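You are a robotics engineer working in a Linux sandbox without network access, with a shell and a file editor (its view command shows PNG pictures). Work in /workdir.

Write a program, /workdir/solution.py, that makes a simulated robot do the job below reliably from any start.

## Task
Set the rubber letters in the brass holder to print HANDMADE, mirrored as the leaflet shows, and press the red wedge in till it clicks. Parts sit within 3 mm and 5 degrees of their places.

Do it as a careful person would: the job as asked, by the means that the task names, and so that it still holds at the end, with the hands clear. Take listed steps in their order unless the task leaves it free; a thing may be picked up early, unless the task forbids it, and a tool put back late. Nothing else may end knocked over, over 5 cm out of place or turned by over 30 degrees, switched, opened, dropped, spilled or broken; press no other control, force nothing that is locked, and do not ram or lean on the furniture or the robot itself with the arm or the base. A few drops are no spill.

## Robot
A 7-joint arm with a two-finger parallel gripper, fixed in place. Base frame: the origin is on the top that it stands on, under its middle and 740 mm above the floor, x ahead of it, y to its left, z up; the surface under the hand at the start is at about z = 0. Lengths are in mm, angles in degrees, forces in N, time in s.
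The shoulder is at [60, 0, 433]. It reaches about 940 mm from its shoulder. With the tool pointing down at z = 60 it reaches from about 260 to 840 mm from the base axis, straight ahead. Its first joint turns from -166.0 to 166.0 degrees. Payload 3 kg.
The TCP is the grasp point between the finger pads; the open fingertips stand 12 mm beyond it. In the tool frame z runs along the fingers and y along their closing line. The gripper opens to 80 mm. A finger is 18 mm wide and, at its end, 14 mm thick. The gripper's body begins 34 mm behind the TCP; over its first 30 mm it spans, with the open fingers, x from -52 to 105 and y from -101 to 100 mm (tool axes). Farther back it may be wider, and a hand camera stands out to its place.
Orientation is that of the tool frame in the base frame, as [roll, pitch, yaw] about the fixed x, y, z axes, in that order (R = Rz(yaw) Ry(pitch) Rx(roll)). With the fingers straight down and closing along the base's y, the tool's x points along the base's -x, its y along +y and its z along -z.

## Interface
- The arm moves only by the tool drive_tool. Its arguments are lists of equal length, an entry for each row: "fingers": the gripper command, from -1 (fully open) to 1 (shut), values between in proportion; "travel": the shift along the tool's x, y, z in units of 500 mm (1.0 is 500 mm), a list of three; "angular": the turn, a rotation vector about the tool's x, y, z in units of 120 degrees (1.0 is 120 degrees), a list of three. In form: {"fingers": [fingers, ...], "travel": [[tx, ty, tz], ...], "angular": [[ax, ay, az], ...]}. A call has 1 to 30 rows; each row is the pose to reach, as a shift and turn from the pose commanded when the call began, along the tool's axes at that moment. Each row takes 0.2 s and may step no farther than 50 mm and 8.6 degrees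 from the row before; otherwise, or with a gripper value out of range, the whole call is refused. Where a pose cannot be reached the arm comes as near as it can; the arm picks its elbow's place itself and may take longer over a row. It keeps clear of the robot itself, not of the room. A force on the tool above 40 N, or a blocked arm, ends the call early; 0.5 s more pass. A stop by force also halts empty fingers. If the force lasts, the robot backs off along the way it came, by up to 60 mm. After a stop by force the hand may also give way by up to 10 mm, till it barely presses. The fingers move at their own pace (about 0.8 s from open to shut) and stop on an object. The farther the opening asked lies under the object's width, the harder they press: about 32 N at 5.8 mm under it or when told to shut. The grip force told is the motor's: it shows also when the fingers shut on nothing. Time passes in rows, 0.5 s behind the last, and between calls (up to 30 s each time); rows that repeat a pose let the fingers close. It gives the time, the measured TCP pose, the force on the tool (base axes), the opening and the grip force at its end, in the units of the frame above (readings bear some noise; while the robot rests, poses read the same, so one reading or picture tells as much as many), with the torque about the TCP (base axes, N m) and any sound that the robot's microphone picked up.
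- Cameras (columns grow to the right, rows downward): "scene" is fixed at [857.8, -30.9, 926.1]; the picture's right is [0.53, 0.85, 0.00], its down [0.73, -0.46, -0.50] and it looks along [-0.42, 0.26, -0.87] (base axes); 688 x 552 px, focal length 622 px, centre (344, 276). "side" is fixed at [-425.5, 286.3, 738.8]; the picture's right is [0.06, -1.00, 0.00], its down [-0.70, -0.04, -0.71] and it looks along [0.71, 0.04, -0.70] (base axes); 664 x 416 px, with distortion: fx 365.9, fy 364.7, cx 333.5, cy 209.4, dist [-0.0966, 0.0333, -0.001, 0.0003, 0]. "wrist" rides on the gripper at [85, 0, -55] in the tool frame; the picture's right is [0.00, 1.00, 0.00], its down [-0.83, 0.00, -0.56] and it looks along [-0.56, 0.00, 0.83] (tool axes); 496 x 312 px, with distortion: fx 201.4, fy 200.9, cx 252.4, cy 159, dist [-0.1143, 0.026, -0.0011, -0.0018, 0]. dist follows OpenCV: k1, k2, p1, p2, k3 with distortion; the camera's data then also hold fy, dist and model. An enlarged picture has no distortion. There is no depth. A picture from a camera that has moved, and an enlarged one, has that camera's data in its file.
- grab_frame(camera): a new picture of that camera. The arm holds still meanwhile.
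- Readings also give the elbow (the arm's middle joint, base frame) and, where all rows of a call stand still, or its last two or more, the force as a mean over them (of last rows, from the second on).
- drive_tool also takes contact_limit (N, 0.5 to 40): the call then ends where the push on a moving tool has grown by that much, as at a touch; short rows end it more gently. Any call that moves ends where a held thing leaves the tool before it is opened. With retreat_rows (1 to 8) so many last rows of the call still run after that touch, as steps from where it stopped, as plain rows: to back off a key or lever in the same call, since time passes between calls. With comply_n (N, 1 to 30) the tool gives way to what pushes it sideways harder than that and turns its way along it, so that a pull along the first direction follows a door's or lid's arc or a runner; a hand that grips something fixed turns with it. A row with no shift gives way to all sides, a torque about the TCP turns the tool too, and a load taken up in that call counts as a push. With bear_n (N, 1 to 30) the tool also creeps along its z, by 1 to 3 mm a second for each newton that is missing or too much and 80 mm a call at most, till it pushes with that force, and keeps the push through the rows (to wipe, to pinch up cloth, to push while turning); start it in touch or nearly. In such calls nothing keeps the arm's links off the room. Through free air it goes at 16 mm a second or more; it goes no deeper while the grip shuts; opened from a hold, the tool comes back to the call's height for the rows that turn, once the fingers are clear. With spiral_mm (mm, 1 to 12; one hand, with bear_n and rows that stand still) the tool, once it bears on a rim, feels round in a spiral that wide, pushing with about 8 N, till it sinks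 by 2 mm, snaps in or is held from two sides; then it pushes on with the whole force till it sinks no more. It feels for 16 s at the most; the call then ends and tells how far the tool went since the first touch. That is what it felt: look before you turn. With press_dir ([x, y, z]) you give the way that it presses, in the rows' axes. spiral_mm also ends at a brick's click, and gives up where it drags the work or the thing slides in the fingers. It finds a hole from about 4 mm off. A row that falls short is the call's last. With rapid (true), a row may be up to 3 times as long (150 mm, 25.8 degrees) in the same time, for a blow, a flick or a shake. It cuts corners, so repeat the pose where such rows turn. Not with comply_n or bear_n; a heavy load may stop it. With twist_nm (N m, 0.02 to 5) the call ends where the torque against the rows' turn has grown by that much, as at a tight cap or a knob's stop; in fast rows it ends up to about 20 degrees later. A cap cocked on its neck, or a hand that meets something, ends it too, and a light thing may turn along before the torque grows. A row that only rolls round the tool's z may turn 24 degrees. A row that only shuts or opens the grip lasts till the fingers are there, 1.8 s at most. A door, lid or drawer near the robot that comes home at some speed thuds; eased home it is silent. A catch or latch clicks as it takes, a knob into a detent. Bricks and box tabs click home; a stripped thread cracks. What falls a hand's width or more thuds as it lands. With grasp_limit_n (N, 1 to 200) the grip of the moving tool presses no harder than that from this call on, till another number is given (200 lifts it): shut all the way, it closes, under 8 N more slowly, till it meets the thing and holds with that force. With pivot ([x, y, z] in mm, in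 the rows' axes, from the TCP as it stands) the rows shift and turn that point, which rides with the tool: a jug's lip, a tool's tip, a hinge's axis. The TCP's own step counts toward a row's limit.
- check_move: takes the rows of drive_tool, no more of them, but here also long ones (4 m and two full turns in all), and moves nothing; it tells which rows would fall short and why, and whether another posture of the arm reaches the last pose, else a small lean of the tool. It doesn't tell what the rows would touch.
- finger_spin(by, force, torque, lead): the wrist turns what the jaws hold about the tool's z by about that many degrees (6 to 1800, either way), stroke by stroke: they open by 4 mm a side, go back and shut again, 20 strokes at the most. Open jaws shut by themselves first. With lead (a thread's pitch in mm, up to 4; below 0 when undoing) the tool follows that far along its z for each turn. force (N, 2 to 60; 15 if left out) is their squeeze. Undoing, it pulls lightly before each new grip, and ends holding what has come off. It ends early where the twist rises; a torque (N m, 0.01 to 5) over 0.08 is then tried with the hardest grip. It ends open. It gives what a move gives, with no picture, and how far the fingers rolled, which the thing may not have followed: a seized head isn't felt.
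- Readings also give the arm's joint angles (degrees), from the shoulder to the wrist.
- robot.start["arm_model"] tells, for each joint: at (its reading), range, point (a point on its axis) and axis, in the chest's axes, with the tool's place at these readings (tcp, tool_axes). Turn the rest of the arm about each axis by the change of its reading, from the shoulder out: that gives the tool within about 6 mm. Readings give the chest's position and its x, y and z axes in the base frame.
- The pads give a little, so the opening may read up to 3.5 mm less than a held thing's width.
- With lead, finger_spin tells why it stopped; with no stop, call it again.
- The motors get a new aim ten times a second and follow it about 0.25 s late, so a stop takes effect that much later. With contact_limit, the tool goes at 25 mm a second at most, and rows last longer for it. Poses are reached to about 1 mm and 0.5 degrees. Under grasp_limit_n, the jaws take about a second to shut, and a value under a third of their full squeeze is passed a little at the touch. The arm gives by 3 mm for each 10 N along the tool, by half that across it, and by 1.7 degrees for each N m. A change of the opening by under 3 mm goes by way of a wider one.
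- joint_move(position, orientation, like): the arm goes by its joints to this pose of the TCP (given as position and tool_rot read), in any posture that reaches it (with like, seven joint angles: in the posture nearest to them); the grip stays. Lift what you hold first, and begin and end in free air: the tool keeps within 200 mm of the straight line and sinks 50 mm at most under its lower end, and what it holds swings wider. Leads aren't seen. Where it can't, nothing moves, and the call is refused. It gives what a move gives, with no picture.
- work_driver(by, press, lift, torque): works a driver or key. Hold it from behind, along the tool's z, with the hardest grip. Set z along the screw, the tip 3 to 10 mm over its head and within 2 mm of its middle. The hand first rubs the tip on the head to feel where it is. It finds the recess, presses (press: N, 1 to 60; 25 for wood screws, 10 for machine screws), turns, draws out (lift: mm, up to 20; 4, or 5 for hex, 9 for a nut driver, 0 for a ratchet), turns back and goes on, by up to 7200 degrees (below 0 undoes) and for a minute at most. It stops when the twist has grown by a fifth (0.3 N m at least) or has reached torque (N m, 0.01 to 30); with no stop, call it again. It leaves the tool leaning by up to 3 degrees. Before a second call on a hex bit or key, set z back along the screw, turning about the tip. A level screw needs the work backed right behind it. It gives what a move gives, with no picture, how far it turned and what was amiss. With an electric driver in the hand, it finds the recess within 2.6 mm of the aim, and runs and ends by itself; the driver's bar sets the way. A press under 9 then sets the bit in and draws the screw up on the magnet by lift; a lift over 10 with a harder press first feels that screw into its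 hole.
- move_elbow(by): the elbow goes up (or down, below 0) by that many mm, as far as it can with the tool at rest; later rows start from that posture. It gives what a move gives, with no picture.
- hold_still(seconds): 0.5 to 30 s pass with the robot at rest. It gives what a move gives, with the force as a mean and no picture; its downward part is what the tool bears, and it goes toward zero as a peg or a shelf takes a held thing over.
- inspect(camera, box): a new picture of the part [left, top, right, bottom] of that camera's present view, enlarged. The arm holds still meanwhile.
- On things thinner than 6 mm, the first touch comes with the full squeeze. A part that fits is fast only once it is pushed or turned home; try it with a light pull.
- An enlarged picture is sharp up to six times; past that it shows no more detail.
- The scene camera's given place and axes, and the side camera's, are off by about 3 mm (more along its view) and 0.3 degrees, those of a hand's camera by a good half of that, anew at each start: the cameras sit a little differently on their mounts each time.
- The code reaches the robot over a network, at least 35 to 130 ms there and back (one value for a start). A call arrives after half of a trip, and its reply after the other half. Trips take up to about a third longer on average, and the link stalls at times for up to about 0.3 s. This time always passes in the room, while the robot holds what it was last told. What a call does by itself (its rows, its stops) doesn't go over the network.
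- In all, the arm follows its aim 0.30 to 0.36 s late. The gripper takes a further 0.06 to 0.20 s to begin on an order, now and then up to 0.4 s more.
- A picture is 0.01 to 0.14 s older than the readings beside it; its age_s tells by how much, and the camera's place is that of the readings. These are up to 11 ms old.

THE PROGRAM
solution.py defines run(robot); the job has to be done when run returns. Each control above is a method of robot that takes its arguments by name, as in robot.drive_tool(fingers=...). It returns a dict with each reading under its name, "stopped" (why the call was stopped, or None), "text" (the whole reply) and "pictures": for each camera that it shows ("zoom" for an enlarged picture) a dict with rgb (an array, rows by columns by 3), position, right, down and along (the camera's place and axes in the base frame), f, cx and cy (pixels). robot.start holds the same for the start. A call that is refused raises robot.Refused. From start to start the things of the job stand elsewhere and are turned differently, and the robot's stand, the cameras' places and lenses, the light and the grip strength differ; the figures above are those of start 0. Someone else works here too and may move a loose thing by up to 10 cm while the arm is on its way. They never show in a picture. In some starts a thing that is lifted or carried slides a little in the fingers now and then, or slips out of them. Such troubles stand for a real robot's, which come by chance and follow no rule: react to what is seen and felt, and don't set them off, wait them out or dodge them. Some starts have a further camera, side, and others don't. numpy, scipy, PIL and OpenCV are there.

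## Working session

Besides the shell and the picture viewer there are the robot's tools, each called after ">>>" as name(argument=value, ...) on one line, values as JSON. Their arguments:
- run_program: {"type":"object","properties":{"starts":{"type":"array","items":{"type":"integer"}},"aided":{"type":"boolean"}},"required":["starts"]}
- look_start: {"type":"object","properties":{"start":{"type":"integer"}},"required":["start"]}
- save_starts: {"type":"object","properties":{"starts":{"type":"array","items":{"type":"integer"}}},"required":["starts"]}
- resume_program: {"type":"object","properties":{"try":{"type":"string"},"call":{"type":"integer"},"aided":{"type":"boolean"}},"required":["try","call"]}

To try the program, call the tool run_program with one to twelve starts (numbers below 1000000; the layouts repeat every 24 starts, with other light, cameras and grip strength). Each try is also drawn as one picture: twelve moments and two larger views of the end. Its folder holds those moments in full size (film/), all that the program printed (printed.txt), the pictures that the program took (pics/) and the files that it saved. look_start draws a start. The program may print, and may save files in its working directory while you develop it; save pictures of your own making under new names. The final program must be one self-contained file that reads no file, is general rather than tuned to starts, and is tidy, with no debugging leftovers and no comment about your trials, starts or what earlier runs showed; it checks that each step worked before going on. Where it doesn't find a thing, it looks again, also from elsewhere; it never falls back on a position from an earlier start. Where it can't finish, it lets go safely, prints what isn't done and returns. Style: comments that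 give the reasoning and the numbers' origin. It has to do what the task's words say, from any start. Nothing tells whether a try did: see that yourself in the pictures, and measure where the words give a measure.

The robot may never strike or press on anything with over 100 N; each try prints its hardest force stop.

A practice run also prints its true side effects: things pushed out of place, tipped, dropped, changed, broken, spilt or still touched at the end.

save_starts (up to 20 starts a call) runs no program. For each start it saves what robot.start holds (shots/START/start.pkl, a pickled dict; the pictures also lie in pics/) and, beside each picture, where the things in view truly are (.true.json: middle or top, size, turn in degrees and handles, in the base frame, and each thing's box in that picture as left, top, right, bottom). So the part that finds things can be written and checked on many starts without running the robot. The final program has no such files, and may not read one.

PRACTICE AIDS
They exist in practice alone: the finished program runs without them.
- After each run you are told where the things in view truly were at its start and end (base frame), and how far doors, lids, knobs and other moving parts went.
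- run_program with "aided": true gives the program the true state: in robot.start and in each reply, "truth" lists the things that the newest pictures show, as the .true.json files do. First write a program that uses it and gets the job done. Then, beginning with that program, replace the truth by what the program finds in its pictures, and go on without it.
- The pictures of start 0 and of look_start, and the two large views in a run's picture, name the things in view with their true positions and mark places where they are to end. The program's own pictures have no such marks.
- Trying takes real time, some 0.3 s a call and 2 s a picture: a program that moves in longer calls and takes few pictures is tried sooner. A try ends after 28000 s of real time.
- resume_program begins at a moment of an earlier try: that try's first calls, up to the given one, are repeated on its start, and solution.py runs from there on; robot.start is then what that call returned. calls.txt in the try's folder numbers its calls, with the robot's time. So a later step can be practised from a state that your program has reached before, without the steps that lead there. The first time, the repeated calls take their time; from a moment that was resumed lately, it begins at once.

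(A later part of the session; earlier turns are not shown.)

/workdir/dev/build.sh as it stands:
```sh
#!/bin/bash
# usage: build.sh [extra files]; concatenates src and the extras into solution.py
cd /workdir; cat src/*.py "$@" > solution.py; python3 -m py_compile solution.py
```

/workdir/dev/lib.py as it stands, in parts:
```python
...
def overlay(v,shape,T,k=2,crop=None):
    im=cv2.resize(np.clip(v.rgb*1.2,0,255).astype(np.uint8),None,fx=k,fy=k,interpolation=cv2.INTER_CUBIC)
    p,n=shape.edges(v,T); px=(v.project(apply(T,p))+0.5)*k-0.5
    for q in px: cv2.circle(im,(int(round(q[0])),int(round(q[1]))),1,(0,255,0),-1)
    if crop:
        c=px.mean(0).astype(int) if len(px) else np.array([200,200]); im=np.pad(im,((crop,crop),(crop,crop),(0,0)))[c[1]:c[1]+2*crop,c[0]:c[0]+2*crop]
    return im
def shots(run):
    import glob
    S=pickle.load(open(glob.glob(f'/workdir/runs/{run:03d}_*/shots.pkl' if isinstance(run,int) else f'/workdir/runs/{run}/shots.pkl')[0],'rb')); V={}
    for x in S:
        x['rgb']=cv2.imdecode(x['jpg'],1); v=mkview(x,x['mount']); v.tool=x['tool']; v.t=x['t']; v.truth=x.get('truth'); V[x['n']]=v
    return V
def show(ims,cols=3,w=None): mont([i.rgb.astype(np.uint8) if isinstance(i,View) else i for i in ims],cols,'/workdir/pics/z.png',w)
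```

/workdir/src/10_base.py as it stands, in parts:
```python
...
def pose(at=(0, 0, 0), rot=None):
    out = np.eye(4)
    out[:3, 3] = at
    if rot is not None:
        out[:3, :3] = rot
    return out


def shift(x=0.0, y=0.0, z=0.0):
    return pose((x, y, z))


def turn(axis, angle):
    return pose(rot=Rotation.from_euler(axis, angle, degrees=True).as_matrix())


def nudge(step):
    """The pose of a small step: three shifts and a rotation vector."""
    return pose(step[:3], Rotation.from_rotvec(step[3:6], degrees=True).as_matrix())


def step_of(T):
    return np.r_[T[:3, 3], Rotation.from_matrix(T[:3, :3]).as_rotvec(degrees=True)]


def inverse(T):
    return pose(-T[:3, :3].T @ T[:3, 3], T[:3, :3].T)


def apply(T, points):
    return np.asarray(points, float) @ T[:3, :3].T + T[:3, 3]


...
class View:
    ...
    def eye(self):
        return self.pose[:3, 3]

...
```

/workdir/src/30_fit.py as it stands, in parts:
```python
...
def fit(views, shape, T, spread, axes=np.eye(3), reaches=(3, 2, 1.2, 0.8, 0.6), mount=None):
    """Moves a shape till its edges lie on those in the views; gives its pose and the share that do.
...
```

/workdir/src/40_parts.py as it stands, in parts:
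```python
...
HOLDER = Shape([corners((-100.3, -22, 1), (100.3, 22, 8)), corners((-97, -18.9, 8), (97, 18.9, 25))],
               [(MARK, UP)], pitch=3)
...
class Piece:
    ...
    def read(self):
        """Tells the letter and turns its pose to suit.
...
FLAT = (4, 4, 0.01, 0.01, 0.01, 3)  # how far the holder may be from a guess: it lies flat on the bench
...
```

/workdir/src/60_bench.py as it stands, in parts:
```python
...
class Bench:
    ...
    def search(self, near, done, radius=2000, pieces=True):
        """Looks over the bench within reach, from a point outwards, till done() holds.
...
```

```bash
cd /workdir; grep -E "mv |row |insert \(|seated  |track_holder|confirm|see_hold  |fit refit|calibrate|take \(|see  " runs/024_start123/log.txt | sed -E 's/ +/ /g; s/ \[\[[^J]*J/ J/g' | cut -c1-170 | awk '$1>330'
```

```text
 330.4 mv 1 5 ok [ 2.1 -0.7 42. -0.1 0.1 0.3] F [0.2 0. 0.8] M [ 0. -1. 1.]
 333.5 mv 12 4 ok [ 3.8 0.8 20.3 -0.1 0.1 -0.1] F [ 0.8 0.4 -0.2] M [-2. 2. 2.]
 334.4 mv 1 None ok [ 3.1 -0. 19.2 -0.1 0.1 -0.3] F [-0.2 -0.4 0. ] M [-4. 3. 2.]
 335.3 mv 1 None ok [ 2.9 -0.3 20.2 0.2 -0.2 0.2] F [-0.6 0.5 -0.3] M [-2. 4. -0.]
 336.1 mv 1 None ok [ 3.7 0.5 19.8 0.2 -0.2 0.1] F [-0.2 -0.4 -0.3] M [-3. 1. -3.]
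 337.0 mv 1 None ok [ 3. -0.6 20. -0.3 0.1 0.2] F [-0.3 0.5 -0.9] M [ 0. -2. -1.]
 337.9 mv 1 None ok [ 3.6 0. 19.8 0.1 -0.1 -0.3] F [-0.4 -0.5 0.5] M [ 1. -1. 1.]
 340.2 mv 8 5 ok [ 3.2 -0.8 8.5 -0.1 -0.1 0.4] F [ 0.1 -0.8 0.3] M [-1. 1. -3.]
 342.0 STOP stopped in row 6: the force on the tool changed by as much as was asked; the commanded pose now lies on the row's line, as far along as the tool got [315.7, 6
 342.0 mv 8 2.5 TOUCH [ 1.4 -0.9 8.3 -0.1 -0.1 -0.1] F [ 0. -0.8 0.6] M [-4. -0. -3.]
 344.6 STOP stopped in row 10: the force on the tool changed by as much as was asked; the commanded pose now lies on the row's line, as far along as the tool got [315.7, 
 344.6 mv 12 5 TOUCH [ 1.6 -0.9 1.3 -0.1 -0.1 -0.1] F [ 0.2 -1.1 0.8] M [ 0. -3. 3.]
 348.6 mv 5 8 ok [ 1.6 -1. 30.3 -0.1 -0.1 -0.1] F [ 0.6 -0.1 0.1] M [ 0. -3. 0.]
 350.6 mv 6 8 ok [ 2.1 -0.3 63.4 -0. -0.1 -0.2] F [ 0.1 0.4 -0. ] M [-3. -4. 2.]
 350.6 confirm (<D? [314.6 58.2 28.3] up[0.0, 0.0, 1.0] n0 0.57>)
 350.6 seated -> <D [314.6 59. 27.4] up[0.0, 0.0, 1.0] n1 0.55> 
 350.6 row e+1.5 d+3.5 err [-2.7 0.1] -0.6
 350.6 confirm -> True 
 350.6 take (<A [488.5 329.9 18.2] up[0.0, 0.0, 1.0] n1 0.58>, Grip(w20 [ 4. -0. 15. 179.3 0. -15.7] J[ 43. 34. -5. 133. -2. 3. 13.]))
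 360.6 see -> True #68 <A [486.9 328.2 18.1] up[0.0, 0.0, 1.0] n2 0.59> truth ter a err [ 1.9 -0.8 0.1]
 364.6 see -> True #69 <A [487. 328.1 18.3] up[0.0, 0.0, 1.0] n3 0.58> truth ter a err [ 2. -0.9 0.3]
 380.7 track_holder -> True [314.4 115.1 -0. 0. 0. 89.4] err [-2.6 0.1] -0.6
 383.8 fit refit #[72] [-2. 0.9 -0.3 -0.2 -2.8 0. ] 0.67 ()
 383.8 fit refit #[72] [-2. 0.9 -0.3 -0.2 -2.8 0. ] 0.67 ()
 383.8 see_hold -> Grip(w20 [ 12.9 -0.8 16.6 -177.6 0. 29.4] J[ 43. 34. -5. 133. -2. 3. 13.]) 
 383.8 insert (<A [487. 328.1 18.3] up[0.0, 0.0, 1.0] n3 0.58>, Grip(w20 [ 12.9 -0.8 16.6 -177.6 0. 29.4] J[ 43. 34. -5. 133. -2. 3. 13.]), [-38.5 0. 27. 0. 0. 0. ], (([ 
 388.8 mv 4 5 ok [ 3.7 0.1 41.7 -0.3 -0.1 -0.3] F [0.4 0.4 0.1] M [1. 0. 1.]
 389.6 mv 1 5 ok [ 3.8 -0.2 41.8 -0. 0.3 0.2] F [ 0.1 -0.7 -0.4] M [ 4. 2. -2.]
 392.5 mv 11 4 ok [ 4.2 0. 19.8 0.4 0.1 -0.2] F [-0. 0.2 0.6] M [-2. 1. 7.]
 393.4 mv 1 None ok [ 4.3 -0.1 19.7 0.1 -0.3 0.3] F [-0.2 0.4 -0.3] M [ 1. 2. -0.]
 394.3 mv 1 None ok [ 4.4 -0.1 19.7 -0.3 -0.1 -0.2] F [ 0. -0.3 0.1] M [1. 4. 1.]
 395.2 mv 1 None ok [ 2.7 -0.4 19.8 -0. 0.3 -0.2] F [-0.8 -0.2 -0.8] M [-3. -2. -1.]
 396.1 mv 1 None ok [ 4.2 0. 21. -0. 0.4 -0.2] F [-0.6 -0.3 0.1] M [-3. 2. 0.]
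 397.0 mv 1 None ok [ 4.2 -0.1 19.7 0.1 -0.3 0.3] F [ 0.1 0.3 -0.1] M [1. 0. 1.]
 399.0 STOP stopped in row 7: the force on the tool changed by as much as was asked; the commanded pose now lies on the row's line, as far along as the tool got [315.0, 9
 399.0 mv 8 5 TOUCH [ 3.6 -0.1 13.6 -0. -0.4 0.2] F [-0.6 -0.5 0.8] M [-3. -1. -1.]
 400.1 mv 2 None ok [ 3.5 0.3 17.7 0.3 -0. 0.2] F [0.4 0.2 0.2] M [1. 0. 3.]
 401.2 mv 2 5 ok [ 3.7 0. 19.6 -0.1 0.3 -0.2] F [-1. 0.4 -0.2] M [-2. 1. -1.]
 402.1 mv 1 4 ok [ 4.2 2.2 20.7 -0.4 -0.1 -0.2] F [ 0.3 -0.1 -0.9] M [2. 3. 3.]
 402.9 mv 1 None ok [ 3.7 1.1 19.4 -0. -0.4 0.2] F [-0.8 -0.3 0.1] M [ 3. 1. -2.]
 404.7 STOP stopped in row 6: the force on the tool changed by as much as was asked; the commanded pose now lies on the row's line, as far along as the tool got [314.5, 9
 404.7 mv 8 5 TOUCH [ 3.9 0.5 14.2 0.2 -0. 0.3] F [ 0.2 -1.6 1.3] M [-0. 1. 1.]
 405.8 mv 2 None ok [ 3.8 1.3 18.8 0.3 -0. 0.2] F [ 0.5 -0.7 0.6] M [-1. -1. -1.]
 406.9 mv 2 5 ok [ 3.8 -1. 19.7 -0.1 0.3 -0.2] F [ 0.2 0.4 -0.2] M [-2. 4. -1.]
 407.8 mv 1 4 ok [ 3.8 -1. 19.6 -0.4 -0.1 0.3] F [ 0.8 0. -0.3] M [1. 1. 3.]
 410.1 mv 8 5 ok [ 4.4 -1.6 9.1 0.3 -0. -0.3] F [ 0.9 0.1 -0.2] M [ 1. -3. 2.]
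 412.8 mv 10 2.5 ok [-1.1 -1.6 9. 0.2 -0. -0.2] F [ 1.1 -1.8 -1.1] M [-6. -1. 7.]
 416.0 STOP stopped in row 12: the force on the tool changed by as much as was asked; the commanded pose now lies on the row's line, as far along as the tool got [316.4, 
 416.0 mv 12 5 TOUCH [-1.6 -1.6 -1.7 -0. -0. 0.3] F [ 1.1 -0.1 0.7] M [-2. -1. 3.]
 419.9 mv 5 8 ok [-1.4 -0.6 26. -0. -0. 0.3] F [-0.3 -0.5 0.4] M [-0. 2. -2.]
 422.0 mv 6 8 ok [-1.7 -1.3 60.8 -0. -0. 0.4] F [0.6 0.6 0.9] M [3. 1. 2.]
 422.0 confirm (<A? [315.5 74.9 25.3] up[0.0, 0.0, 1.0] n0 0.58>)
 422.0 seated -> <A [314.7 78.8 27.2] up[0.0, 0.0, 1.0] n1 0.55> 
 422.0 row e+1.5 d+3.5 a+3.5 err [-2.6 0.1] -0.6
 422.0 confirm -> True 
 422.0 take (<M [497. 224.5 18.1] up[0.0, 0.0, 1.0] n1 0.53>, Grip(w20 [ 2. -0. 13. 0. 180. 0.] J[ 27. 31. -0. 136. -0. 13. 54.]))
 433.1 see -> True #75 <M [495.1 222.4 18.2] up[0.0, 0.0, 1.0] n2 0.55> truth ter m err [ 0.1 -1.6 0.2]
 437.0 see -> True #76 <M [495.3 221.9 18.2] up[0.0, 0.0, 1.0] n3 0.54> truth ter m err [ 0.3 -2.1 0.2]
 454.6 track_holder -> True [318.6 115. -0. 0. 0. 89.3] err [1.6 0. ] -0.7
 463.7 fit refit #[79] [ 0. -0.6 0.4 0. 0.7 0.1] 0.89 ()
 463.7 see_hold -> Grip(w20 [ 0.8 0.6 13. -0. 179.5 0. ] J[ 27. 31. -0. 136. -0. 13. 54.]) 
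 463.7 insert (<M [495.3 221.9 18.2] up[0.0, 0.0, 1.0] n3 0.54>, Grip(w20 [ 0.8 0.6 13. -0. 179.5 0. ] J[ 27. 31. -0. 136. -0. 13. 54.]), [-18.5 0. 27. 0. 0. 0. ], (([ 0.
 465.8 mv 4 5 ok [ 3.7 0.3 41.8 0.2 -0.3 0.1] F [0.1 0.1 0.2] M [-2. -5. 0.]
 466.7 mv 1 5 ok [ 3.4 0.3 41.9 -0.2 -0. 0.1] F [-0.2 -0.6 -1. ] M [-3. -2. 2.]
 469.7 mv 11 4 ok [ 3.7 -0.2 19.4 0.1 0.4 0.1] F [ 0. -0.2 -0.2] M [ 0. -5. 1.]
 471.4 STOP stopped in row 6: the force on the tool changed by as much as was asked; the commanded pose now lies on the row's line, as far along as the tool got [317.9, 1
 471.4 mv 8 5 TOUCH [ 4. -0.1 15.3 -0.1 -0. 0.1] F [-0.5 0.6 0.6] M [-0. 1. -0.]
 472.5 mv 2 None ok [ 3.8 -0.1 19.9 -0.1 -0. 0.1] F [-0.4 -1.3 -0.4] M [-0. 1. -1.]
 473.4 mv 1 5 ok [ 3.6 1.4 20. 0.2 -0.2 -0.3] F [-0.3 0.4 0.1] M [-0. 1. -0.]
 474.3 mv 1 4 ok [ 3.5 1.4 19.8 -0.2 0.1 0.2] F [ 0.3 0.3 -0.5] M [-1. -0. -1.]
 475.2 mv 1 None ok [ 3.5 1.3 19.8 -0.2 0.1 0.2] F [ 0.3 0.4 -0.3] M [-3. -2. -3.]
 476.1 mv 1 None ok [ 4.4 0.6 19.5 0.2 -0.1 0.2] F [-0. 0.4 -0.1] M [-2. 2. -0.]
 476.9 mv 1 None ok [ 3.7 1.2 19.7 0.2 -0.2 -0.3] F [-0.4 0.2 0.4] M [-0. 2. -0.]
 479.2 mv 8 5 ok [ 4.2 0.7 8.4 -0.2 0.1 0.2] F [ 0.3 0.4 -0.2] M [1. 2. 2.]
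 480.5 STOP stopped in row 3: the force on the tool changed by as much as was asked; the commanded pose now lies on the row's line, as far along as the tool got [317.2, 1
 480.5 mv 10 2.5 TOUCH [ 3.7 0.6 8.2 -0.2 0.1 0.2] F [ 0.2 1.6 -0.3] M [1. 0. 2.]
 483.1 STOP stopped in row 11: the force on the tool changed by as much as was asked; the commanded pose now lies on the row's line, as far along as the tool got [317.1, 
 483.1 mv 12 5 TOUCH [ 3.7 0.7 1.4 -0.2 0.1 0.2] F [-0.4 0.8 -0.2] M [4. 1. 2.]
 487.1 mv 5 8 ok [ 2.8 0.3 29.3 -0.2 0.1 0.2] F [-0.2 -1. 0.3] M [-2. -2. 0.]
 489.2 mv 6 8 ok [ 3.7 0.9 64.3 -0.2 0.1 0.2] F [ 0.2 0.4 -0.6] M [ 1. -4. -1.]
 489.2 confirm (<M? [317.8 100.3 28.4] up[0.0, 0.0, 1.0] n0 0.54>)
 489.2 row e+1.5 d+3.5 a+3.5 m+3.5 err [1.6 0. ] -0.7
 493.4 track_holder -> True [317.8 115. 0. 0. -0. 89.2] err [0.8 0. ] -0.8
 493.4 row e+1.5 d+3.5 a+3.5 m+3.5 err [0.8 0. ] -0.8
 499.6 track_holder -> False [317.8 115. 0. 0. -0. 89.2] err [0.8 0. ] -0.8
 499.6 row e+1.5 d+3.5 a+3.5 m+3.5 err [0.8 0. ] -0.8
 499.6 confirm -> False 
 505.6 see -> True #86 <M [315.6 100.8 27.1] up[0.0, 0.0, 1.0] n1 0.73> truth ter m err [-1.4 0.8 0.1]
 505.6 take (<M [315.6 100.8 27.1] up[0.0, 0.0, 1.0] n1 0.73>, Grip(w20 [ 4. 0. 15. 179.3 0. -15.7] J[ 59. 21. -17. 167. 41. -2. 93.]))
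 520.8 see -> True #88 <M [315.5 99.7 27.3] up[0.0, 0.0, 1.0] n2 0.71> truth ter m err [-1.5 -0.3 0.3]
 524.3 see -> True #89 <M [315.6 99.1 27.3] up[0.0, 0.0, 1.0] n3 0.69> truth ter m err [-1.4 -0.9 0.3]
 538.3 track_holder -> True [314.2 115.1 0. 0. -0. 89.2] err [-2.8 0.1] -0.8
 541.4 fit refit #[92] [ 0.1 1. 1.4 -0.1 0.2 0.1] 0.78 ()
 541.4 fit refit #[92] [ 0.1 1. 1.4 -0.1 0.2 0.1] 0.78 ()
 541.4 see_hold -> Grip(w20 [ 4.3 -1.1 14.2 179.4 0. -14.6] J[ 59. 21. -17. 167. 41. -2. 93.]) 
 541.4 insert (<M [315.6 99.1 27.3] up[0.0, 0.0, 1.0] n3 0.69>, Grip(w20 [ 4.3 -1.1 14.2 179.4 0. -14.6] J[ 59. 21. -17. 167. 41. -2. 93.]), [-18.5 0. 27. 0. 0. 0. ], (([
 546.0 mv 4 5 ok [ 3.9 0.3 41.2 -0.2 -0. -0.1] F [ 0.3 1.1 -0.8] M [-1. 4. -1.]
 546.9 mv 1 5 ok [ 4.3 -0.8 41.1 -0.2 -0. -0.1] F [ 0.4 0.4 -0.5] M [-2. 1. -3.]
 549.8 mv 11 4 ok [ 2.9 0.6 20.8 0.5 0.1 -0.1] F [-0.6 -0.8 0.7] M [-2. -0. 2.]
 550.7 mv 1 None ok [ 2.7 0.7 19.8 0.1 0.4 0.4] F [ 0.1 -0.3 -0.6] M [-1. -1. 5.]
 551.6 mv 1 None ok [ 3.8 0.2 20.6 -0.2 -0. -0.1] F [-0.3 -0.5 -0.6] M [1. 0. 5.]
 554.1 mv 9 5 ok [ 4.4 -0.3 8.5 -0. -0.2 -0. ] F [-0.8 -2.6 0.8] M [-8. 2. 0.]
 555.9 STOP stopped in row 7: the force on the tool changed by as much as was asked; the commanded pose now lies on the row's line, as far along as the tool got [315.3, 1
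 555.9 mv 10 2.5 TOUCH [ 2.2 -0.2 8.6 -0. -0.1 0.1] F [ 0.2 -0.8 0.2] M [ 0. -2. 2.]
 558.3 STOP stopped in row 9: the force on the tool changed by as much as was asked; the commanded pose now lies on the row's line, as far along as the tool got [315.6, 1
 558.3 mv 12 5 TOUCH [ 1.9 -0.5 1.7 -0. -0.1 0.1] F [-0.1 -0.3 0.9] M [1. 0. 1.]
 562.9 mv 5 8 ok [ 2. -0. 29.1 0.1 -0.2 0. ] F [ 0.1 0.1 -0.3] M [5. 2. 2.]
 565.0 mv 6 8 ok [ 2.2 -0.9 65.4 0.1 -0.2 0. ] F [-0.1 0.4 -0.3] M [-3. 4. 0.]
 565.0 confirm (<M? [314.5 98.5 28.7] up[0.0, 0.0, 1.0] n0 0.69>)
 565.0 seated -> <M [314.5 97.7 27.2] up[0.0, 0.0, 1.0] n1 0.51> 
 565.0 row e+1.5 d+2.5 a+2.5 m+2.5 err [-2.8 0.1] -0.8
 565.0 confirm -> True 
 565.0 take (<D [263.4 348.1 18.1] up[0.0, 0.0, 1.0] n1 0.58>, Grip(w20 [ 2. 0. 13. 180. 0. 0.] J[ 60. 24. -0. 152. -0. 3. -19.]))
 574.7 see -> True #95 <D [261.8 346.2 18.2] up[0.0, 0.0, 1.0] n2 0.59> truth ter d err [1.8 0.2 0.2]
 578.5 see -> True #96 <D [261.9 346.6 18.2] up[0.0, 0.0, 1.0] n3 0.57> truth ter d err [1.9 0.6 0.2]
 595.1 track_holder -> True [314.3 115.1 0. 0. -0. 89.3] err [-2.7 0.1] -0.7
 598.6 fit refit #[99] [-1.3 1.2 0.3 -0.1 -1.1 0.1] 0.72 ()
 598.6 fit refit #[99] [-1.3 1.2 0.3 -0.1 -1.1 0.1] 0.72 ()
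 598.6 see_hold -> Grip(w20 [ 4.4 -1.2 12.6 180. -0. -1.8] J[ 60. 24. -0. 152. -0. 3. -19.]) 
 598.6 insert (<D [261.9 346.6 18.2] up[0.0, 0.0, 1.0] n3 0.57>, Grip(w20 [ 4.4 -1.2 12.6 180. -0. -1.8] J[ 60. 24. -0. 152. -0. 3. -19.]), [ 1.5 0. 27. 0. 0. 0. ], (([ 0
 603.5 mv 4 5 ok [ 2.7 -0.8 42.3 -0.1 -0.2 -0.2] F [ 0.2 0.4 -0.2] M [-2. -0. 2.]
 604.4 mv 1 5 ok [ 3. 0. 42.4 -0.1 -0.2 0.3] F [-0.2 0.3 0.3] M [ 3. 1. -0.]
 607.5 mv 12 4 ok [ 2.2 0.1 20.3 0.1 0.1 -0.1] F [-0. 0.3 0.3] M [ 1. -1. -2.]
 608.3 mv 1 None ok [ 2.2 0.3 20.3 0.1 0.1 -0.1] F [-1. -0.4 1.5] M [-3. 2. -3.]
 609.2 mv 1 None ok [ 2.2 0.6 19.5 0.1 0.1 -0.1] F [ 0.2 -0.4 -0.5] M [-3. 1. -1.]
 610.1 mv 1 None ok [ 2.2 0.6 19.5 0.1 0.1 -0.1] F [-0.1 -0.6 -0.1] M [ 2. -1. 2.]
 611.0 mv 1 None ok [ 2.6 -0.9 19.3 -0.1 -0.3 -0.1] F [-0.8 -0. -1.2] M [-1. -3. 0.]
 611.9 mv 1 None ok [ 3. -0.1 20.1 -0.2 -0.3 -0.1] F [-0.1 -0.5 -0.8] M [ 0. -2. 5.]
 614.4 mv 9 5 ok [ 2.8 -0.2 8.6 -0. 0.1 0. ] F [ 0.1 -2.1 0.9] M [-2. -2. 1.]
 616.5 mv 7 2.5 ok [-0.7 -0.6 8.6 -0. 0. 0. ] F [ 1. -1.8 -0.1] M [-9. -5. 5.]
 619.2 STOP stopped in row 11: the force on the tool changed by as much as was asked; the commanded pose now lies on the row's line, as far along as the tool got [316.1, 
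 619.2 mv 12 5 TOUCH [-1. -0.5 0.8 0.1 0.1 0. ] F [-0.7 -1.1 0.8] M [-5. -2. 0.]
 623.1 mv 5 8 ok [-1. 0.1 28. 0.1 0.1 0. ] F [ 0.9 -0.7 0.6] M [ 2. 1. -1.]
 625.2 mv 6 8 ok [-0.8 -0.3 64.3 0.1 0.1 0. ] F [-0.6 -0. -0.4] M [-1. 2. 0.]
 625.2 confirm (<D? [314.8 115.6 27.8] up[0.0, 0.0, 1.0] n0 0.57>)
 625.2 seated -> <D [314.4 116. 27.3] up[0.0, 0.0, 1.0] n1 0.56> 
 625.2 row e+0.5 d+0.5 a+0.5 m+0.5 d+0.5 err [-2.7 0.1] -0.7
 625.2 confirm -> True 
 628.4 see -> True #101 <N [256.2 231. 18.1] up[0.0, 0.0, 1.0] n2 0.57> truth ter n err [-0.8 -1. 0.1]
 628.4 take (<N [256.2 231. 18.1] up[0.0, 0.0, 1.0] n2 0.57>, Grip(w20 [ 4. -0. 15. -0. -170. -0.] J[ 43. 18. 6. 162. 3. 10. 9.]))
 636.8 see -> True #103 <N [257.2 230.7 18.1] up[0.0, 0.0, 1.0] n3 0.58> truth ter n err [ 0.2 -1.3 0.1]
 640.6 see -> True #104 <N [257.9 231. 18.2] up[0.0, 0.0, 1.0] n4 0.58> truth ter n err [ 0.9 -1. 0.2]
 658.2 track_holder -> True [318.4 115. 0. 0. -0. 89.3] err [1.4 0. ] -0.7
 663.6 fit refit #[107] [ 1.5 -1. -0.3 0.1 1. 0.1] 0.78 ()
 663.6 fit refit #[107] [ 1.5 -1. -0.3 0.1 1. 0.1] 0.78 ()
 663.6 see_hold -> Grip(w20 [ 3.7 1. 15.2 0. -170.8 -0. ] J[ 43. 18. 6. 162. 3. 10. 9.]) 
 663.6 insert (<N [257.9 231. 18.2] up[0.0, 0.0, 1.0] n4 0.58>, Grip(w20 [ 3.7 1. 15.2 0. -170.8 -0. ] J[ 43. 18. 6. 162. 3. 10. 9.]), [21.5 0. 27. 0. 0. 0. ], (([ 0. -0.
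 668.3 mv 4 5 ok [ 2.3 0.2 42.1 -0. -0.3 0.3] F [0.5 0.6 0.2] M [ 2. -3. -0.]
 669.2 mv 1 5 ok [ 1.9 -0.2 41.8 0.3 0.2 -0.3] F [ 0. -0.7 0.6] M [-1. -1. -4.]
 672.1 mv 11 4 ok [ 3.7 0.2 20.1 -0.2 0.1 0.1] F [ 0.5 0.3 -1. ] M [-1. 2. 1.]
 673.0 mv 1 None ok [ 2.2 -0.1 19.8 -0.2 0.1 0.1] F [ 0.1 -0.1 -0.2] M [-4. -2. 0.]
 675.3 mv 8 5 ok [ 2.7 0.9 9.7 -0.2 0.1 0.1] F [ 0.2 0.6 -0.3] M [ 1. -2. 1.]
 676.9 STOP stopped in row 6: the force on the tool changed by as much as was asked; the commanded pose now lies on the row's line, as far along as the tool got [317.3, 1
 676.9 mv 7 2.5 TOUCH [ 2. 0.5 9.2 0.2 -0.2 0.1] F [1.6 0.3 0.6] M [ 0. -2. 1.]
 679.7 STOP stopped in row 11: the force on the tool changed by as much as was asked; the commanded pose now lies on the row's line, as far along as the tool got [317.3, 
 679.7 mv 13 5 TOUCH [ 3.2 0.5 0.3 0.2 -0.2 -0.4] F [ 0. -0.8 0.1] M [ 2. 5. -1.]
 684.3 mv 5 8 ok [ 1.5 0.6 27.8 0.2 -0.2 -0.4] F [-0.1 0.5 0.4] M [-0. 2. -3.]
 686.5 mv 6 8 ok [ 4.2 -0.1 62.6 0.3 -0.3 -0.4] F [ 0.2 0. -0.2] M [-4. -0. -3.]
 686.5 confirm (<N? [318.1 139.7 27.3] up[0.0, 0.0, 1.0] n0 0.58>)
 686.5 seated -> <N? [318.2 139.3 27.1] up[0.0, 0.0, 1.0] n1 0.58> 
 686.5 row e+0.5 d+0.5 a+0.5 m+0.5 d+0.5 n+2.5 err [1.4 0. ] -0.7
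 686.5 confirm -> True 
 686.5 take (<A [710.3 460.4 18.1] up[0.0, 0.0, 1.0] n1 0.51>, Grip(w20 [ 4. -0. 15. 179.3 0. -15.7] J[ 32. 71. 3. 56. 7. 48. -61.]))
 699.4 see -> True #110 <A [707.1 461.1 18.2] up[0.0, 0.0, 1.0] n2 0.59> truth ter a err [1.1 0.1 0.2]
 703.3 see -> True #111 <A [707. 461.8 18.2] up[0.0, 0.0, 1.0] n3 0.58> truth ter a err [1. 0.8 0.2]
 722.2 track_holder -> False [318.4 115. 0. 0. -0. 89.3] err [1.4 0. ] -0.7
 727.3 track_holder -> True [316. 115.8 0. 0. -0. 89.3] err [-1. 0.8] -0.7
 738.7 fit refit #[116] [-0.4 1.2 0.9 -0.1 -0.9 0.1] 0.71 ()
 738.7 fit refit #[116] [-0.4 1.2 0.9 -0.1 -0.9 0.1] 0.71 ()
 738.7 see_hold -> Grip(w20 [ 5.4 -1.2 13.9 179.1 0. -17.5] J[ 32. 71. 3. 56. 7. 48. -61.]) 
 738.7 insert (<A [707. 461.8 18.2] up[0.0, 0.0, 1.0] n3 0.58>, Grip(w20 [ 5.4 -1.2 13.9 179.1 0. -17.5] J[ 32. 71. 3. 56. 7. 48. -61.]), [41.5 0. 27. 0. 0. 0. ], (([ 0. 
 743.5 mv 4 5 ok [ 4.5 0.5 42.1 -0.1 -0.2 -0.3] F [-0.2 -0.3 -0.2] M [ 1. 2. -4.]
 744.4 mv 1 5 ok [ 4.5 0.4 43.1 0.1 0.2 0.3] F [-0.4 -0. -0.2] M [1. 3. 2.]
 747.5 mv 12 4 ok [ 3.5 -1.2 18.9 -0.1 -0.2 -0.3] F [-0.2 0.1 0.3] M [ 2. 2. -0.]
 748.4 mv 1 None ok [ 4. 0. 19.7 -0.1 -0.2 -0.3] F [-0.1 0.1 0.2] M [ 2. 2. -0.]
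 749.9 STOP stopped in row 5: the force on the tool changed by as much as was asked; the commanded pose now lies on the row's line, as far along as the tool got [317.7, 1
 749.9 mv 8 5 TOUCH [ 3.8 0.1 15.7 0.2 0.2 0.2] F [ 0. -0.3 -0.7] M [-0. 2. -0.]
 751.0 mv 2 None ok [ 5.1 -0.1 20. 0.1 0.2 0.2] F [ 0.6 0. -0.4] M [ 4. -3. 3.]
 751.8 mv 1 5 ok [ 3.4 1. 20.1 -0.2 -0.2 -0.2] F [ 0.1 0.2 -0. ] M [-2. 3. -1.]
 752.7 mv 1 4 ok [ 4. 1.4 19.8 0.1 0.2 0.2] F [-1. -0.4 0.1] M [ 1. -2. 1.]
 753.6 mv 1 None ok [ 4.7 1.1 19.6 0.3 -0.4 0.2] F [-0.7 0.6 1.2] M [-2. -0. 3.]
 754.5 mv 1 None ok [ 4. 1.2 20.9 -0.1 -0.2 -0.3] F [-0.5 0.4 0.4] M [-3. -1. -1.]
 755.4 mv 1 None ok [ 4.3 0.5 19.8 0.1 0.3 0.2] F [ 0.4 -0.2 0.1] M [-1. 2. -3.]
 756.3 mv 1 None ok [ 4.2 0.5 19.8 0.1 0.2 0.2] F [-0.4 0.7 -0.2] M [ 2. -1. 1.]
 757.2 mv 1 None ok [ 4.2 0.6 19.7 -0.1 -0.2 -0.3] F [-0. 0.4 0.8] M [ 3. -1. -2.]
 759.5 mv 8 5 ok [ 3.1 1.6 8.9 -0.2 -0.2 0.2] F [-0.1 -1.1 -0.2] M [-3. -4. 2.]
 761.7 mv 8 2.5 ok [-0.1 1.5 8.7 0.1 0.2 0.2] F [ 0.4 -0.1 0.1] M [ 0. -2. -3.]
 764.2 STOP stopped in row 10: the force on the tool changed by as much as was asked; the commanded pose now lies on the row's line, as far along as the tool got [316.4, 
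 764.2 mv 12 5 TOUCH [-0.3 1.4 1.8 0.2 0. -0.2] F [0.5 0.1 0.1] M [-0. -0. -1.]
 768.2 mv 5 8 ok [ 0.3 2.6 29.2 0.3 0. -0.3] F [0.1 0.7 0.1] M [ 2. 1. -1.]
 770.4 mv 6 8 ok [-1.6 1.1 64. 0.2 0. -0.2] F [-0.2 0.6 0.5] M [-2. 1. -2.]
```

```bash
cd /workdir; sed -E 's/ +/ /g' runs/024_start123/log.txt | cut -c1-200 | awk '$1<66' | head -40; echo; for f in runs/02[12]_start*/log.txt; do echo -n "$(dirname $f | cut -c6-) "; grep "fit calibrate" $f | tail -1 | sed -E 's/ +/ /g; s/.*#//' | tr '\n' ' '; grep "see_hold  ->" $f | sed -E 's/.*Grip\(w[0-9]+ \[ *[-0-9.]+ +([-0-9.]+).*/\1/' | tr '\n' ' ' ; echo; done
```

```text
 23.5 locate_leaflet -> ([363.3 424.1 0. 0. 0. 2.4], 0.72) 
 23.5 square_to_wall -> [363.3 424.1 0. 0. 0. -0.1] 
 23.5 find_holder ()
 23.5 search ([362.9 204.1 0. ], .)
 27.3 fit fit_holder #[4] [ 0. 0. 0. -0. 0. -0.1] 0.48 ()
 27.3 fit fit_holder #[5] [ 0. 0.1 -0. -0. -0. -0.2] 0.50 ()
 27.3 spot_holder (view, [319.6 140.8 15. ]) -> False None
 27.3 look -> view loose doubts ()
 34.9 fit fit_holder #[7] [-0.4 -0.8 0. 0. -0. 0.2] 0.55 ()
 34.9 spot_holder (view, [316.9 89.3 15. ]) -> True [316.9 112.4 -0. -0. 0. 89.8]
 34.9 look -> view loose doubts ()
 34.9 search -> True 
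 45.1 fit fit_holder #[8] [-1. -0.1 -0. -0. -0. -0.2] 0.68 ()
 45.1 track_holder -> True [314.9 117.4 -0. 0. 0. 89.8] err [-2.1 2.4] -0.2
 45.1 calibrate ()
 65.6 fit calibrate #[9, 10, 11, 12, 13, 14, 15, 16] [-2.4 0. 0. -0. 0. -0.5] 0.58 ([ 1. 4.4 1.1 0.9 -0.2 0.3])
 65.6 fit calibrate #[9, 10, 11, 12, 13, 14, 15, 16] [ 0. -0. -0. -0. 0. 0.1] 0.61 ([ 0.7 4.4 1.1 0.8 -0.2 0.3])
 65.6 calibrate -> True 
 65.6 take_stock ()
 65.6 search ([362.9 204.1 0. ], ., 130)

021_start29 [7, 8, 9, 10, 11, 12, 13, 14] [-0. -0. 0. 0. -0. 0.] 0.79 ([-1.8 -1.4 2.8 -0.1 -0.2 0. ]) -0. 0.6 -0.1 -0.1 0.7 0.5 0.4 0.7 0.7 0.7 0.6 0.7 1. 0.4 0.5 0.5 0.6 0.9 0.5 0.8 0.8 0.5 0.5 0.5 
021_start31 [10, 11, 12, 13, 14, 15, 16, 17] [ 0. -0. -0. 0. -0. 0.1] 0.74 ([ 1.2 -0.2 -2.4 -0.1 -0. 0. ]) 0.9 0.7 -0.2 -0.5 0.7 0.4 0.2 0.7 0.3 0.3 
021_start33 [6, 7, 8, 9, 10, 11, 12, 13] [-0. 0. -0. -0. -0. 0.1] 0.72 ([ 0.7 -0. -0.7 -0.2 0.1 0. ]) -0.7 -0.4 -8.2 -9.5 -0.9 -0.5 -0.3 -9.5 -9. -0.3 -0.5 -0.6 7.5 -0.3 
021_start35 [9, 10, 11, 12, 13, 14, 15, 16] [ 0. -0. 0. -0. 0. -0.1] 0.81 ([ 0.1 1.4 0.4 0.2 0.2 -0.4]) 0.5 -0.2 -0.2 0.7 0.3 -0.3 -0.1 -0.1 0.6 0.5 0.6 0.2 
021_start37 [6, 7, 8, 9, 10, 11, 12, 13] [-0. -0. -0. 0. -0. -0.1] 0.75 ([-2.2 -1.1 -1.6 0. -0.1 0. ]) -0.5 0.9 0.1 -0.2 -0.1 -0.2 -0.4 0.3 -0.6 -0.7 -0.7 -0.5 
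021_start38 [7, 8, 9, 10, 11, 12, 13, 14] [ 0. 0. -0. 0. 0. -0.1] 0.75 ([-0.5 -0.5 -1.5 -0.2 0.1 -0.1]) -0.9 -0.7 -0.1 -0.7 -0.2 -0.7 -0.8 -1. 1.9 -0.6 -0.7 
021_start41 [7, 8, 9, 10, 11, 12, 13, 14] [-0. 0.1 -0. 0. -0. -0. ] 0.74 ([ 0.1 -0.1 -1.8 -0.2 0.1 -0. ]) 0.1 1.5 -0.3 -0.1 0.2 -0.2 -0.1 -0.4 -0.3 -0.1 -0.2 -0.3 
021_start43 [7, 8, 9, 10, 11, 12, 13, 14] [-0. 0.1 -0. 0. 0. -0.1] 0.68 ([-1.4 1.2 -0.8 -0.2 0.1 -0. ]) -0.3 -0.4 0.5 0.7 1. -0.5 0.1 0.4 -0.4 
021_start45 [19, 20, 21, 22, 23, 24, 25, 26] [ 0.1 -0.1 -0. -0. -0. -0. ] 0.57 ([0.1 4.7 1.3 1. 0.4 0.5]) 1. 0.8 -1.5 -1.5 -1.2 -1.5 -1.1 -1.5 -1. -1.1 -1.3 -1.1 -1.3 -1.2 -1.2 -1.1 -1.3 -1.5 -1.1 -1.4 -1.1 -1.2 
021_start47 [8, 9, 10, 11, 12, 13, 14, 15] [ 0. -0. -0. 0. -0. -0.1] 0.78 ([-0.4 -0.1 -2. 0.1 0.2 -0. ]) 2.7 -0.9 -0.7 -0. -0.7 -0.1 -0.9 -0.8 -0.3 -0.3 
021_start48 [7, 8, 9, 10, 11, 12, 13, 14] [ 0. -0. 0. 0. -0. -0.] 0.81 ([ 1.3 0.5 -2.4 0.2 0. -0.1]) -0.4 -0.5 -0. -0.3 0. -0.3 -0.2 -0.3 -0.9 
021_start51 [7, 8, 9, 10, 11, 12, 13, 14] [ 0. 0. -0. 0. 0. -0.1] 0.77 ([ 0.7 2. 1.7 -0. 0. -0. ]) -0.1 0.6 0.5 0. 0.4 0.1 0.4 0. -0.2 -0.1 
022_start25 [6, 7, 8, 9, 10, 11, 12, 13] [ 0. -0. 0. 0. -0. -0.1] 0.76 ([-0.9 0.2 2.9 0.1 0.1 -0.1]) -0.2 -0. 0.9 0.7 0.3 0. 0.3 0.2 0.4 
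022_start28 [6, 7, 8, 9, 10, 11, 12, 13] [-0. 0. -0. -0. 0. -0.] 0.75 ([-1.8 1.6 -4. 0.1 -0.2 0. ]) 0.2 0.3 0.1 0.6 -0.2 0.4 0.6 0.2 0.3 
022_start32 [30, 31, 32, 33, 34, 35, 36, 37] [ 0. 0. -0. -0. 0. -0.1] 0.76 ([-0.1 -0.6 -1.4 -0.1 0.2 0. ]) -0.4 -0.9 -0.5 -0.5 -0.7 0. -0.4 -0.5 -0.7 -0.4 -0.8 
022_start34 [14, 15, 16, 17, 18, 19, 20, 21] [ 0. 0.1 -0. -0. 0. -0.1] 0.75 ([-0.6 -0.9 -1.4 -0.1 0.1 -0.1]) 0.1 -0.1 -0.4 -7.2 -0.2 0.3 -0. 0.1 -0.2 -0.1 -0.3 -0.5 
022_start40 [6, 7, 8, 9, 10, 11, 12, 13] [ 0. 0. 0. -0. 0. -0.1] 0.76 ([-1.2 0.5 2. -0.2 -0.1 -0.2]) -0.3 0.1 0.3 -0. 0.3 0.7 0.1 0. 0.1 -0.1 0.6 0.4 -0.3 
022_start44 [10, 11, 12, 13, 14, 15, 16, 17] [ 0. -0. 0. 0. -0. 0.] 0.78 ([-2.3 0.9 1.5 0.1 0. 0.1]) -0.2 0.2 -0. -0.2 0.1 0. 0.3 -0.4 -0. -0.4 0.1 
022_start46 [7, 8, 9, 10, 11, 12, 13, 14] [-0. 0. 0. -0. 0. -0.1] 0.77 ([-0.9 -0.6 1.3 0. 0.3 0.1]) -0.7 9.4 -0.6 -0.7 -0.2 8.7 -0.4 -0.5 -0.2 -0.5 -0.4 0.3 0.9 0.5 1.8 -0.6 
022_start50 [7, 8, 9, 10, 11, 12, 13, 14] [-0. 0. -0. 0. 0. 0.] 0.76 ([ 0. 0.5 -2.4 0.1 0.1 -0. ]) -0.5 -0.2 -0.4 -0.5 -0.2 -0.5 -0.3 0.3 -0. -0.4 -0. -0.1 
022_start53 [7, 8, 9, 10, 11, 12, 13, 14] [-0. -0. -0. 0. -0. -0.] 0.73 ([-1.3 1.1 -5.2 0.1 0. -0.1]) -0.4 0.2 -0.2 -0.2 -0.1 0.1 -0. 0.8 -0.5 2.2 -0.4 
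022_start54 [9, 10, 11, 12, 13, 14, 15, 16] [-0. 0. -0. -0. 0. 0.] 0.75 ([ 0.7 0.1 0.3 0.2 -0.2 0.1]) 0. -0. 0.3 0.2 -8.5 0.4 0.5 -0.4 0.5 0.3 -0.4 -0. 0.4 
022_start60 [7, 8, 9, 10, 11, 12, 13, 14] [ 0. -0. -0. 0. -0. -0.2] 0.71 ([-1.1 -1. -2.3 -0.1 0.1 -0.1]) 0.6 0.6 0.2 0.3 0.1 0.3 0.6 0.6 0.3 0.5 
022_start69 [6, 7, 8, 9, 10, 11, 12, 13] [-0. 0. 0. -0. 0. 0.1] 0.76 ([ 0.2 0.3 0.9 0.4 -0.2 0.3]) -0.7 -0.6 0.2 -0.4 0. -0.6 -0.8 0.1 -0.6 -0.3 -1. 
```

```bash
cd /workdir; dev/build.sh; cat dev/lib.py | head -60; sed -n 1,40p dev/t_seat2.py; ls runs/*/shots.pkl | wc -l; grep -l "fit calibrate" runs/*/log.txt | wc -l; for f in $(grep -l "fit calibrate" runs/*/log.txt); do grep "fit calibrate" $f | tail -1 | sed -E 's/ +/ /g; s/.*\] ([01]\.[0-9]+) /\1 /' | tr '\n' ' '; echo $f; done | sort | head -12
```

```text
import glob,sys,time
sys.path.insert(0,'/workdir/dev')
from u import *
for _f in sorted(glob.glob('/workdir/src/*.py')): exec(compile(open(_f).read(),_f,'exec'))
np.set_printoptions(precision=2,suppress=True,linewidth=200)
def mkview(x,mount=None):
    v=View.__new__(View); v.told=x['told']; v.pose=x['told'] if mount is None else x['told']@mount
    v.K=x['K']; v.dist=np.zeros(5); v.rgb=x['rgb'].astype(np.float32); v.size=np.array(x['rgb'].shape[1::-1]); v.screens=list(x.get('screens',[])); return v
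def data(s): return pickle.load(open(f'/workdir/data/d{s}.pkl','rb'))
def tpose(th): return pose(th[1])@turn('z',th[2])
def overlay(v,shape,T,k=2,crop=None):
    im=cv2.resize(np.clip(v.rgb*1.2,0,255).astype(np.uint8),None,fx=k,fy=k,interpolation=cv2.INTER_CUBIC)
    p,n=shape.edges(v,T); px=(v.project(apply(T,p))+0.5)*k-0.5
    for q in px: cv2.circle(im,(int(round(q[0])),int(round(q[1]))),1,(0,255,0),-1)
    if crop:
        c=px.mean(0).astype(int) if len(px) else np.array([200,200]); im=np.pad(im,((crop,crop),(crop,crop),(0,0)))[c[1]:c[1]+2*crop,c[0]:c[0]+2*crop]
    return im
def shots(run):
    import glob
    S=pickle.load(open(glob.glob(f'/workdir/runs/{run:03d}_*/shots.pkl' if isinstance(run,int) else f'/workdir/runs/{run}/shots.pkl')[0],'rb')); V={}
    for x in S:
        x['rgb']=cv2.imdecode(x['jpg'],1); v=mkview(x,x['mount']); v.tool=x['tool']; v.t=x['t']; v.truth=x.get('truth'); V[x['n']]=v
    return V
def show(ims,cols=3,w=None): mont([i.rgb.astype(np.uint8) if isinstance(i,View) else i for i in ims],cols,'/workdir/pics/z.png',w)
from t_seat import *
import copy,collections
class A_: pass
def check(v,H,step,steps=None):
    b=Bench.__new__(Bench); b.arm=A_(); w=copy.copy(v); w.screens=list(v.screens); b.arm.zoom=lambda *a:w; b.holder=H; b.boxes=lambda:[]
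    return b.seated(step)
part=int(sys.argv[1]); N=collections.Counter(); X=[]
for i,(run,C) in enumerate(allcases()):
    if i%2!=part: continue
    V=shots(run)
    for n,step,H,was in C:
        v=V[n]; r=check(v,H,step); N[was,r is not None]+=1
        if r is None: print(run,n,STEPS[step][0],'was',was,flush=True)
        else: X.append((step,step_of(inverse(H@STEPS[step][1])@r.pose)[0],r.vote))
        name,slot=STEPS[step]; eye=apply(inverse(H@slot),v.eye)
        if name in 'HN' and abs(eye[1])>abs(eye[0]):
            STEPS[step]=(name,slot@turn('z',180)); N['flipped accepted',check(v,H,step) is not None]+=1; STEPS[step]=(name,slot)
print(N); X=np.array(X)
for k in range(9): print(k,np.percentile(X[X[:,0]==k,1],[0,10,50,90,100]),np.percentile(X[X[:,0]==k,2],[0,10,50]))
65
61
0.57 ([0.1 4.7 1.3 1. 0.4 0.5]) runs/021_start45/log.txt
0.61 ([ 0.7 4.4 1.1 0.8 -0.2 0.3]) runs/024_start123/log.txt
0.68 ([-1.4 1.2 -0.8 -0.2 0.1 -0. ]) runs/021_start43/log.txt
0.70 ([ 1.1 1. 1.2 0.1 -0.1 -0. ]) runs/020_start26/log.txt
0.71 ([ 1.3 0.9 -4.2 -0. 0.2 -0. ]) runs/018_start1/log.txt
0.71 ([-1.1 -1. -2.3 -0.1 0.1 -0.1]) runs/022_start60/log.txt
0.72 ([ 0.7 -0. -0.7 -0.2 0.1 0. ]) runs/021_start33/log.txt
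0.73 ([ 0.1 -0.6 1.8 -0.3 -0. -0.1]) runs/017_start3/log.txt
0.73 ([ 0.6 -0.8 -2.4 -0. 0.1 -0.1]) runs/017_start7/log.txt
0.73 ([-0.7 -0.7 -3.2 0. 0. -0.1]) runs/018_start13/log.txt
0.73 ([-0.9 -2.6 1.1 -0.1 0.1 -0. ]) runs/020_start22/log.txt
0.73 ([-1. 0.2 -1.2 0.1 -0.1 -0. ]) runs/013_start19/log.txt
```

```bash
cd /workdir/dev; cat > t_cal3.py <<'EOF'
from lib import *
import re
def case(run):
    log=open(f'/workdir/runs/{run}/log.txt').read().splitlines()
    i=[k for k,l in enumerate(log) if 'fit calibrate' in l]
    ns=eval(re.search(r'#(\[[^\]]*\])',log[i[-1]]).group(1))
    t=[l for l in log[:i[-1]] if 'track_holder' in l and 'True' in l][-1]
    H=nudge(np.array(re.search(r'True \[([^\]]*)\]',t).group(1).split(),float))
    V=shots(run); views=[V[n] for n in ns]
    tr=[t for v in V.values() for t in (v.truth or []) if 'holder' in t['name']]
    T=pose(np.array(tr[0]['centre'])*(1,1,0))@turn('z',tr[0]['yaw']) if tr else None
    return views,H,T
def solve(views,T,mount=np.eye(4),rounds=((7, 5, 3, 2, 1.4, 1), (3, 2, 1.4, 1, 0.8, 0.6))):
    for reaches in rounds: T,share,mount=fit(views,HOLDER,T,FLAT,reaches=reaches,mount=mount)
    return T,share,mount
if __name__=='__main__':
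  ims=[]
  for run in ('024_start123','021_start45'):
    views,H,G=case(run); t0=time.time()
    T,share,m=solve(views,H); print(run,step_of(inverse(G)@H),'->',step_of(inverse(G)@T),'%.2f'%share,step_of(m),time.time()-t0)
    ims+=[overlay(v,HOLDER,T,1) for v in views]
    print([apply(inverse(G),v.eye).round() for v in views])
    for x,y in itertools.product((0,-3,3),(0,-2.5,2.5)):
        T,share,m=solve(views,H@shift(x,y)); print('  ',x,y,step_of(inverse(G)@T),'%.2f'%share,step_of(m))
    T,share,m=solve(views,G,rounds=[(2,1.4,1,.8,.6)]); print('  from truth',step_of(inverse(G)@T),'%.2f'%share,step_of(m))
  show(ims,4,450)
EOF
OMP_NUM_THREADS=1 python t_cal3.py
```

```text
024_start123 [ 2.4  2.1  0.   0.   0.  -0.2] -> [ 0.06  2.09 -0.   -0.    0.   -0.64] 0.60 [ 0.67  4.39  1.06  0.84 -0.16  0.28] 1.2618412971496582
[array([147., -33., 141.]), array([ 65., 134., 231.]), array([ 65., 134., 231.]), array([ 65., 134., 231.]), array([-150.,    4.,  141.]), array([ -61., -129.,  230.]), array([ -61., -129.,  230.]), array([ -61., -129.,  230.])]
   0 0 [ 0.06  2.09 -0.   -0.    0.   -0.64] 0.60 [ 0.67  4.39  1.06  0.84 -0.16  0.28]
   0 -2.5 [-0.    0.15 -0.    0.    0.    0.12] 0.77 [ 1.18  1.4   1.41 -0.04  0.16 -0.15]
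   0 2.5 [ 0.05  2.09 -0.   -0.    0.   -0.64] 0.61 [ 0.68  4.38  1.03  0.84 -0.16  0.29]
   -3 0 [ 0.05  2.05 -0.   -0.    0.   -0.62] 0.61 [ 0.66  4.31  1.07  0.82 -0.14  0.26]
   -3 -2.5 [-0.01  0.15 -0.    0.    0.    0.11] 0.77 [ 1.21  1.43  1.38 -0.03  0.15 -0.14]
   -3 2.5 [ 0.05  2.11 -0.   -0.    0.   -0.65] 0.61 [ 0.65  4.4   1.06  0.85 -0.16  0.28]
   3 0 [-0.    0.16 -0.    0.    0.    0.13] 0.76 [ 1.15  1.4   1.39 -0.04  0.17 -0.16]
   3 -2.5 [-0.    0.16 -0.    0.    0.    0.13] 0.76 [ 1.13  1.41  1.37 -0.04  0.17 -0.15]
   3 2.5 [ 1.39  2.11 -0.   -0.    0.    0.17] 0.54 [ 2.73  2.67 -2.4   0.26 -0.22 -0.44]
  from truth [-0.01  0.04  0.   -0.    0.    0.02] 0.48 [ 0.36 -0.74 -1.06 -0.1  -0.01 -0.1 ]
021_start45 [0.05 2.91 0.   0.   0.   0.1 ] -> [-1.1   2.24 -0.    0.   -0.   -0.33] 0.57 [0.03 4.79 1.23 1.02 0.38 0.55] 1.105374813079834
[array([151.,   4., 139.]), array([ -1., 148., 229.]), array([ -1., 148., 229.]), array([ -1., 148., 229.]), array([-145.,   37.,  140.]), array([ -61., -128.,  230.]), array([ -61., -128.,  230.]), array([ -61., -128.,  230.])]
   0 0 [-1.1   2.24 -0.    0.   -0.   -0.33] 0.57 [0.03 4.79 1.23 1.02 0.38 0.55]
   0 -2.5 [-0.62  0.4   0.   -0.   -0.    0.21] 0.75 [1.81 2.06 2.37 0.1  0.17 0.11]
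   0 2.5 [-1.47  3.82 -0.   -0.    0.   -0.51] 0.54 [-1.3   5.85  0.03  1.55  0.54  0.64]
   -3 0 [-1.05  2.48  0.   -0.   -0.   -0.05] 0.53 [-1.15 -1.81  0.88 -0.39  0.65  0.45]
   -3 -2.5 [-0.65  0.42  0.   -0.   -0.    0.23] 0.76 [1.76 2.11 2.35 0.11 0.18 0.1 ]
   -3 2.5 [-1.46  3.81 -0.   -0.    0.01 -0.53] 0.54 [-1.25  5.98  0.05  1.57  0.53  0.67]
   3 0 [ 2.26  1.8   0.   -0.    0.    1.09] 0.47 [ 0.68 -1.59 -0.14 -0.49 -0.42 -0.55]
   3 -2.5 [-0.65  0.41 -0.   -0.   -0.    0.22] 0.76 [1.82 2.12 2.33 0.12 0.17 0.11]
   3 2.5 [ 2.14  3.26 -0.   -0.    0.    0.63] 0.51 [-0.63 -0.23  0.09  0.06 -0.23 -0.19]
  from truth [-0.7   0.73  0.   -0.    0.   -0.  ] 0.57 [ 1.75 -1.84  0.54 -0.66  0.06 -0.14]
```

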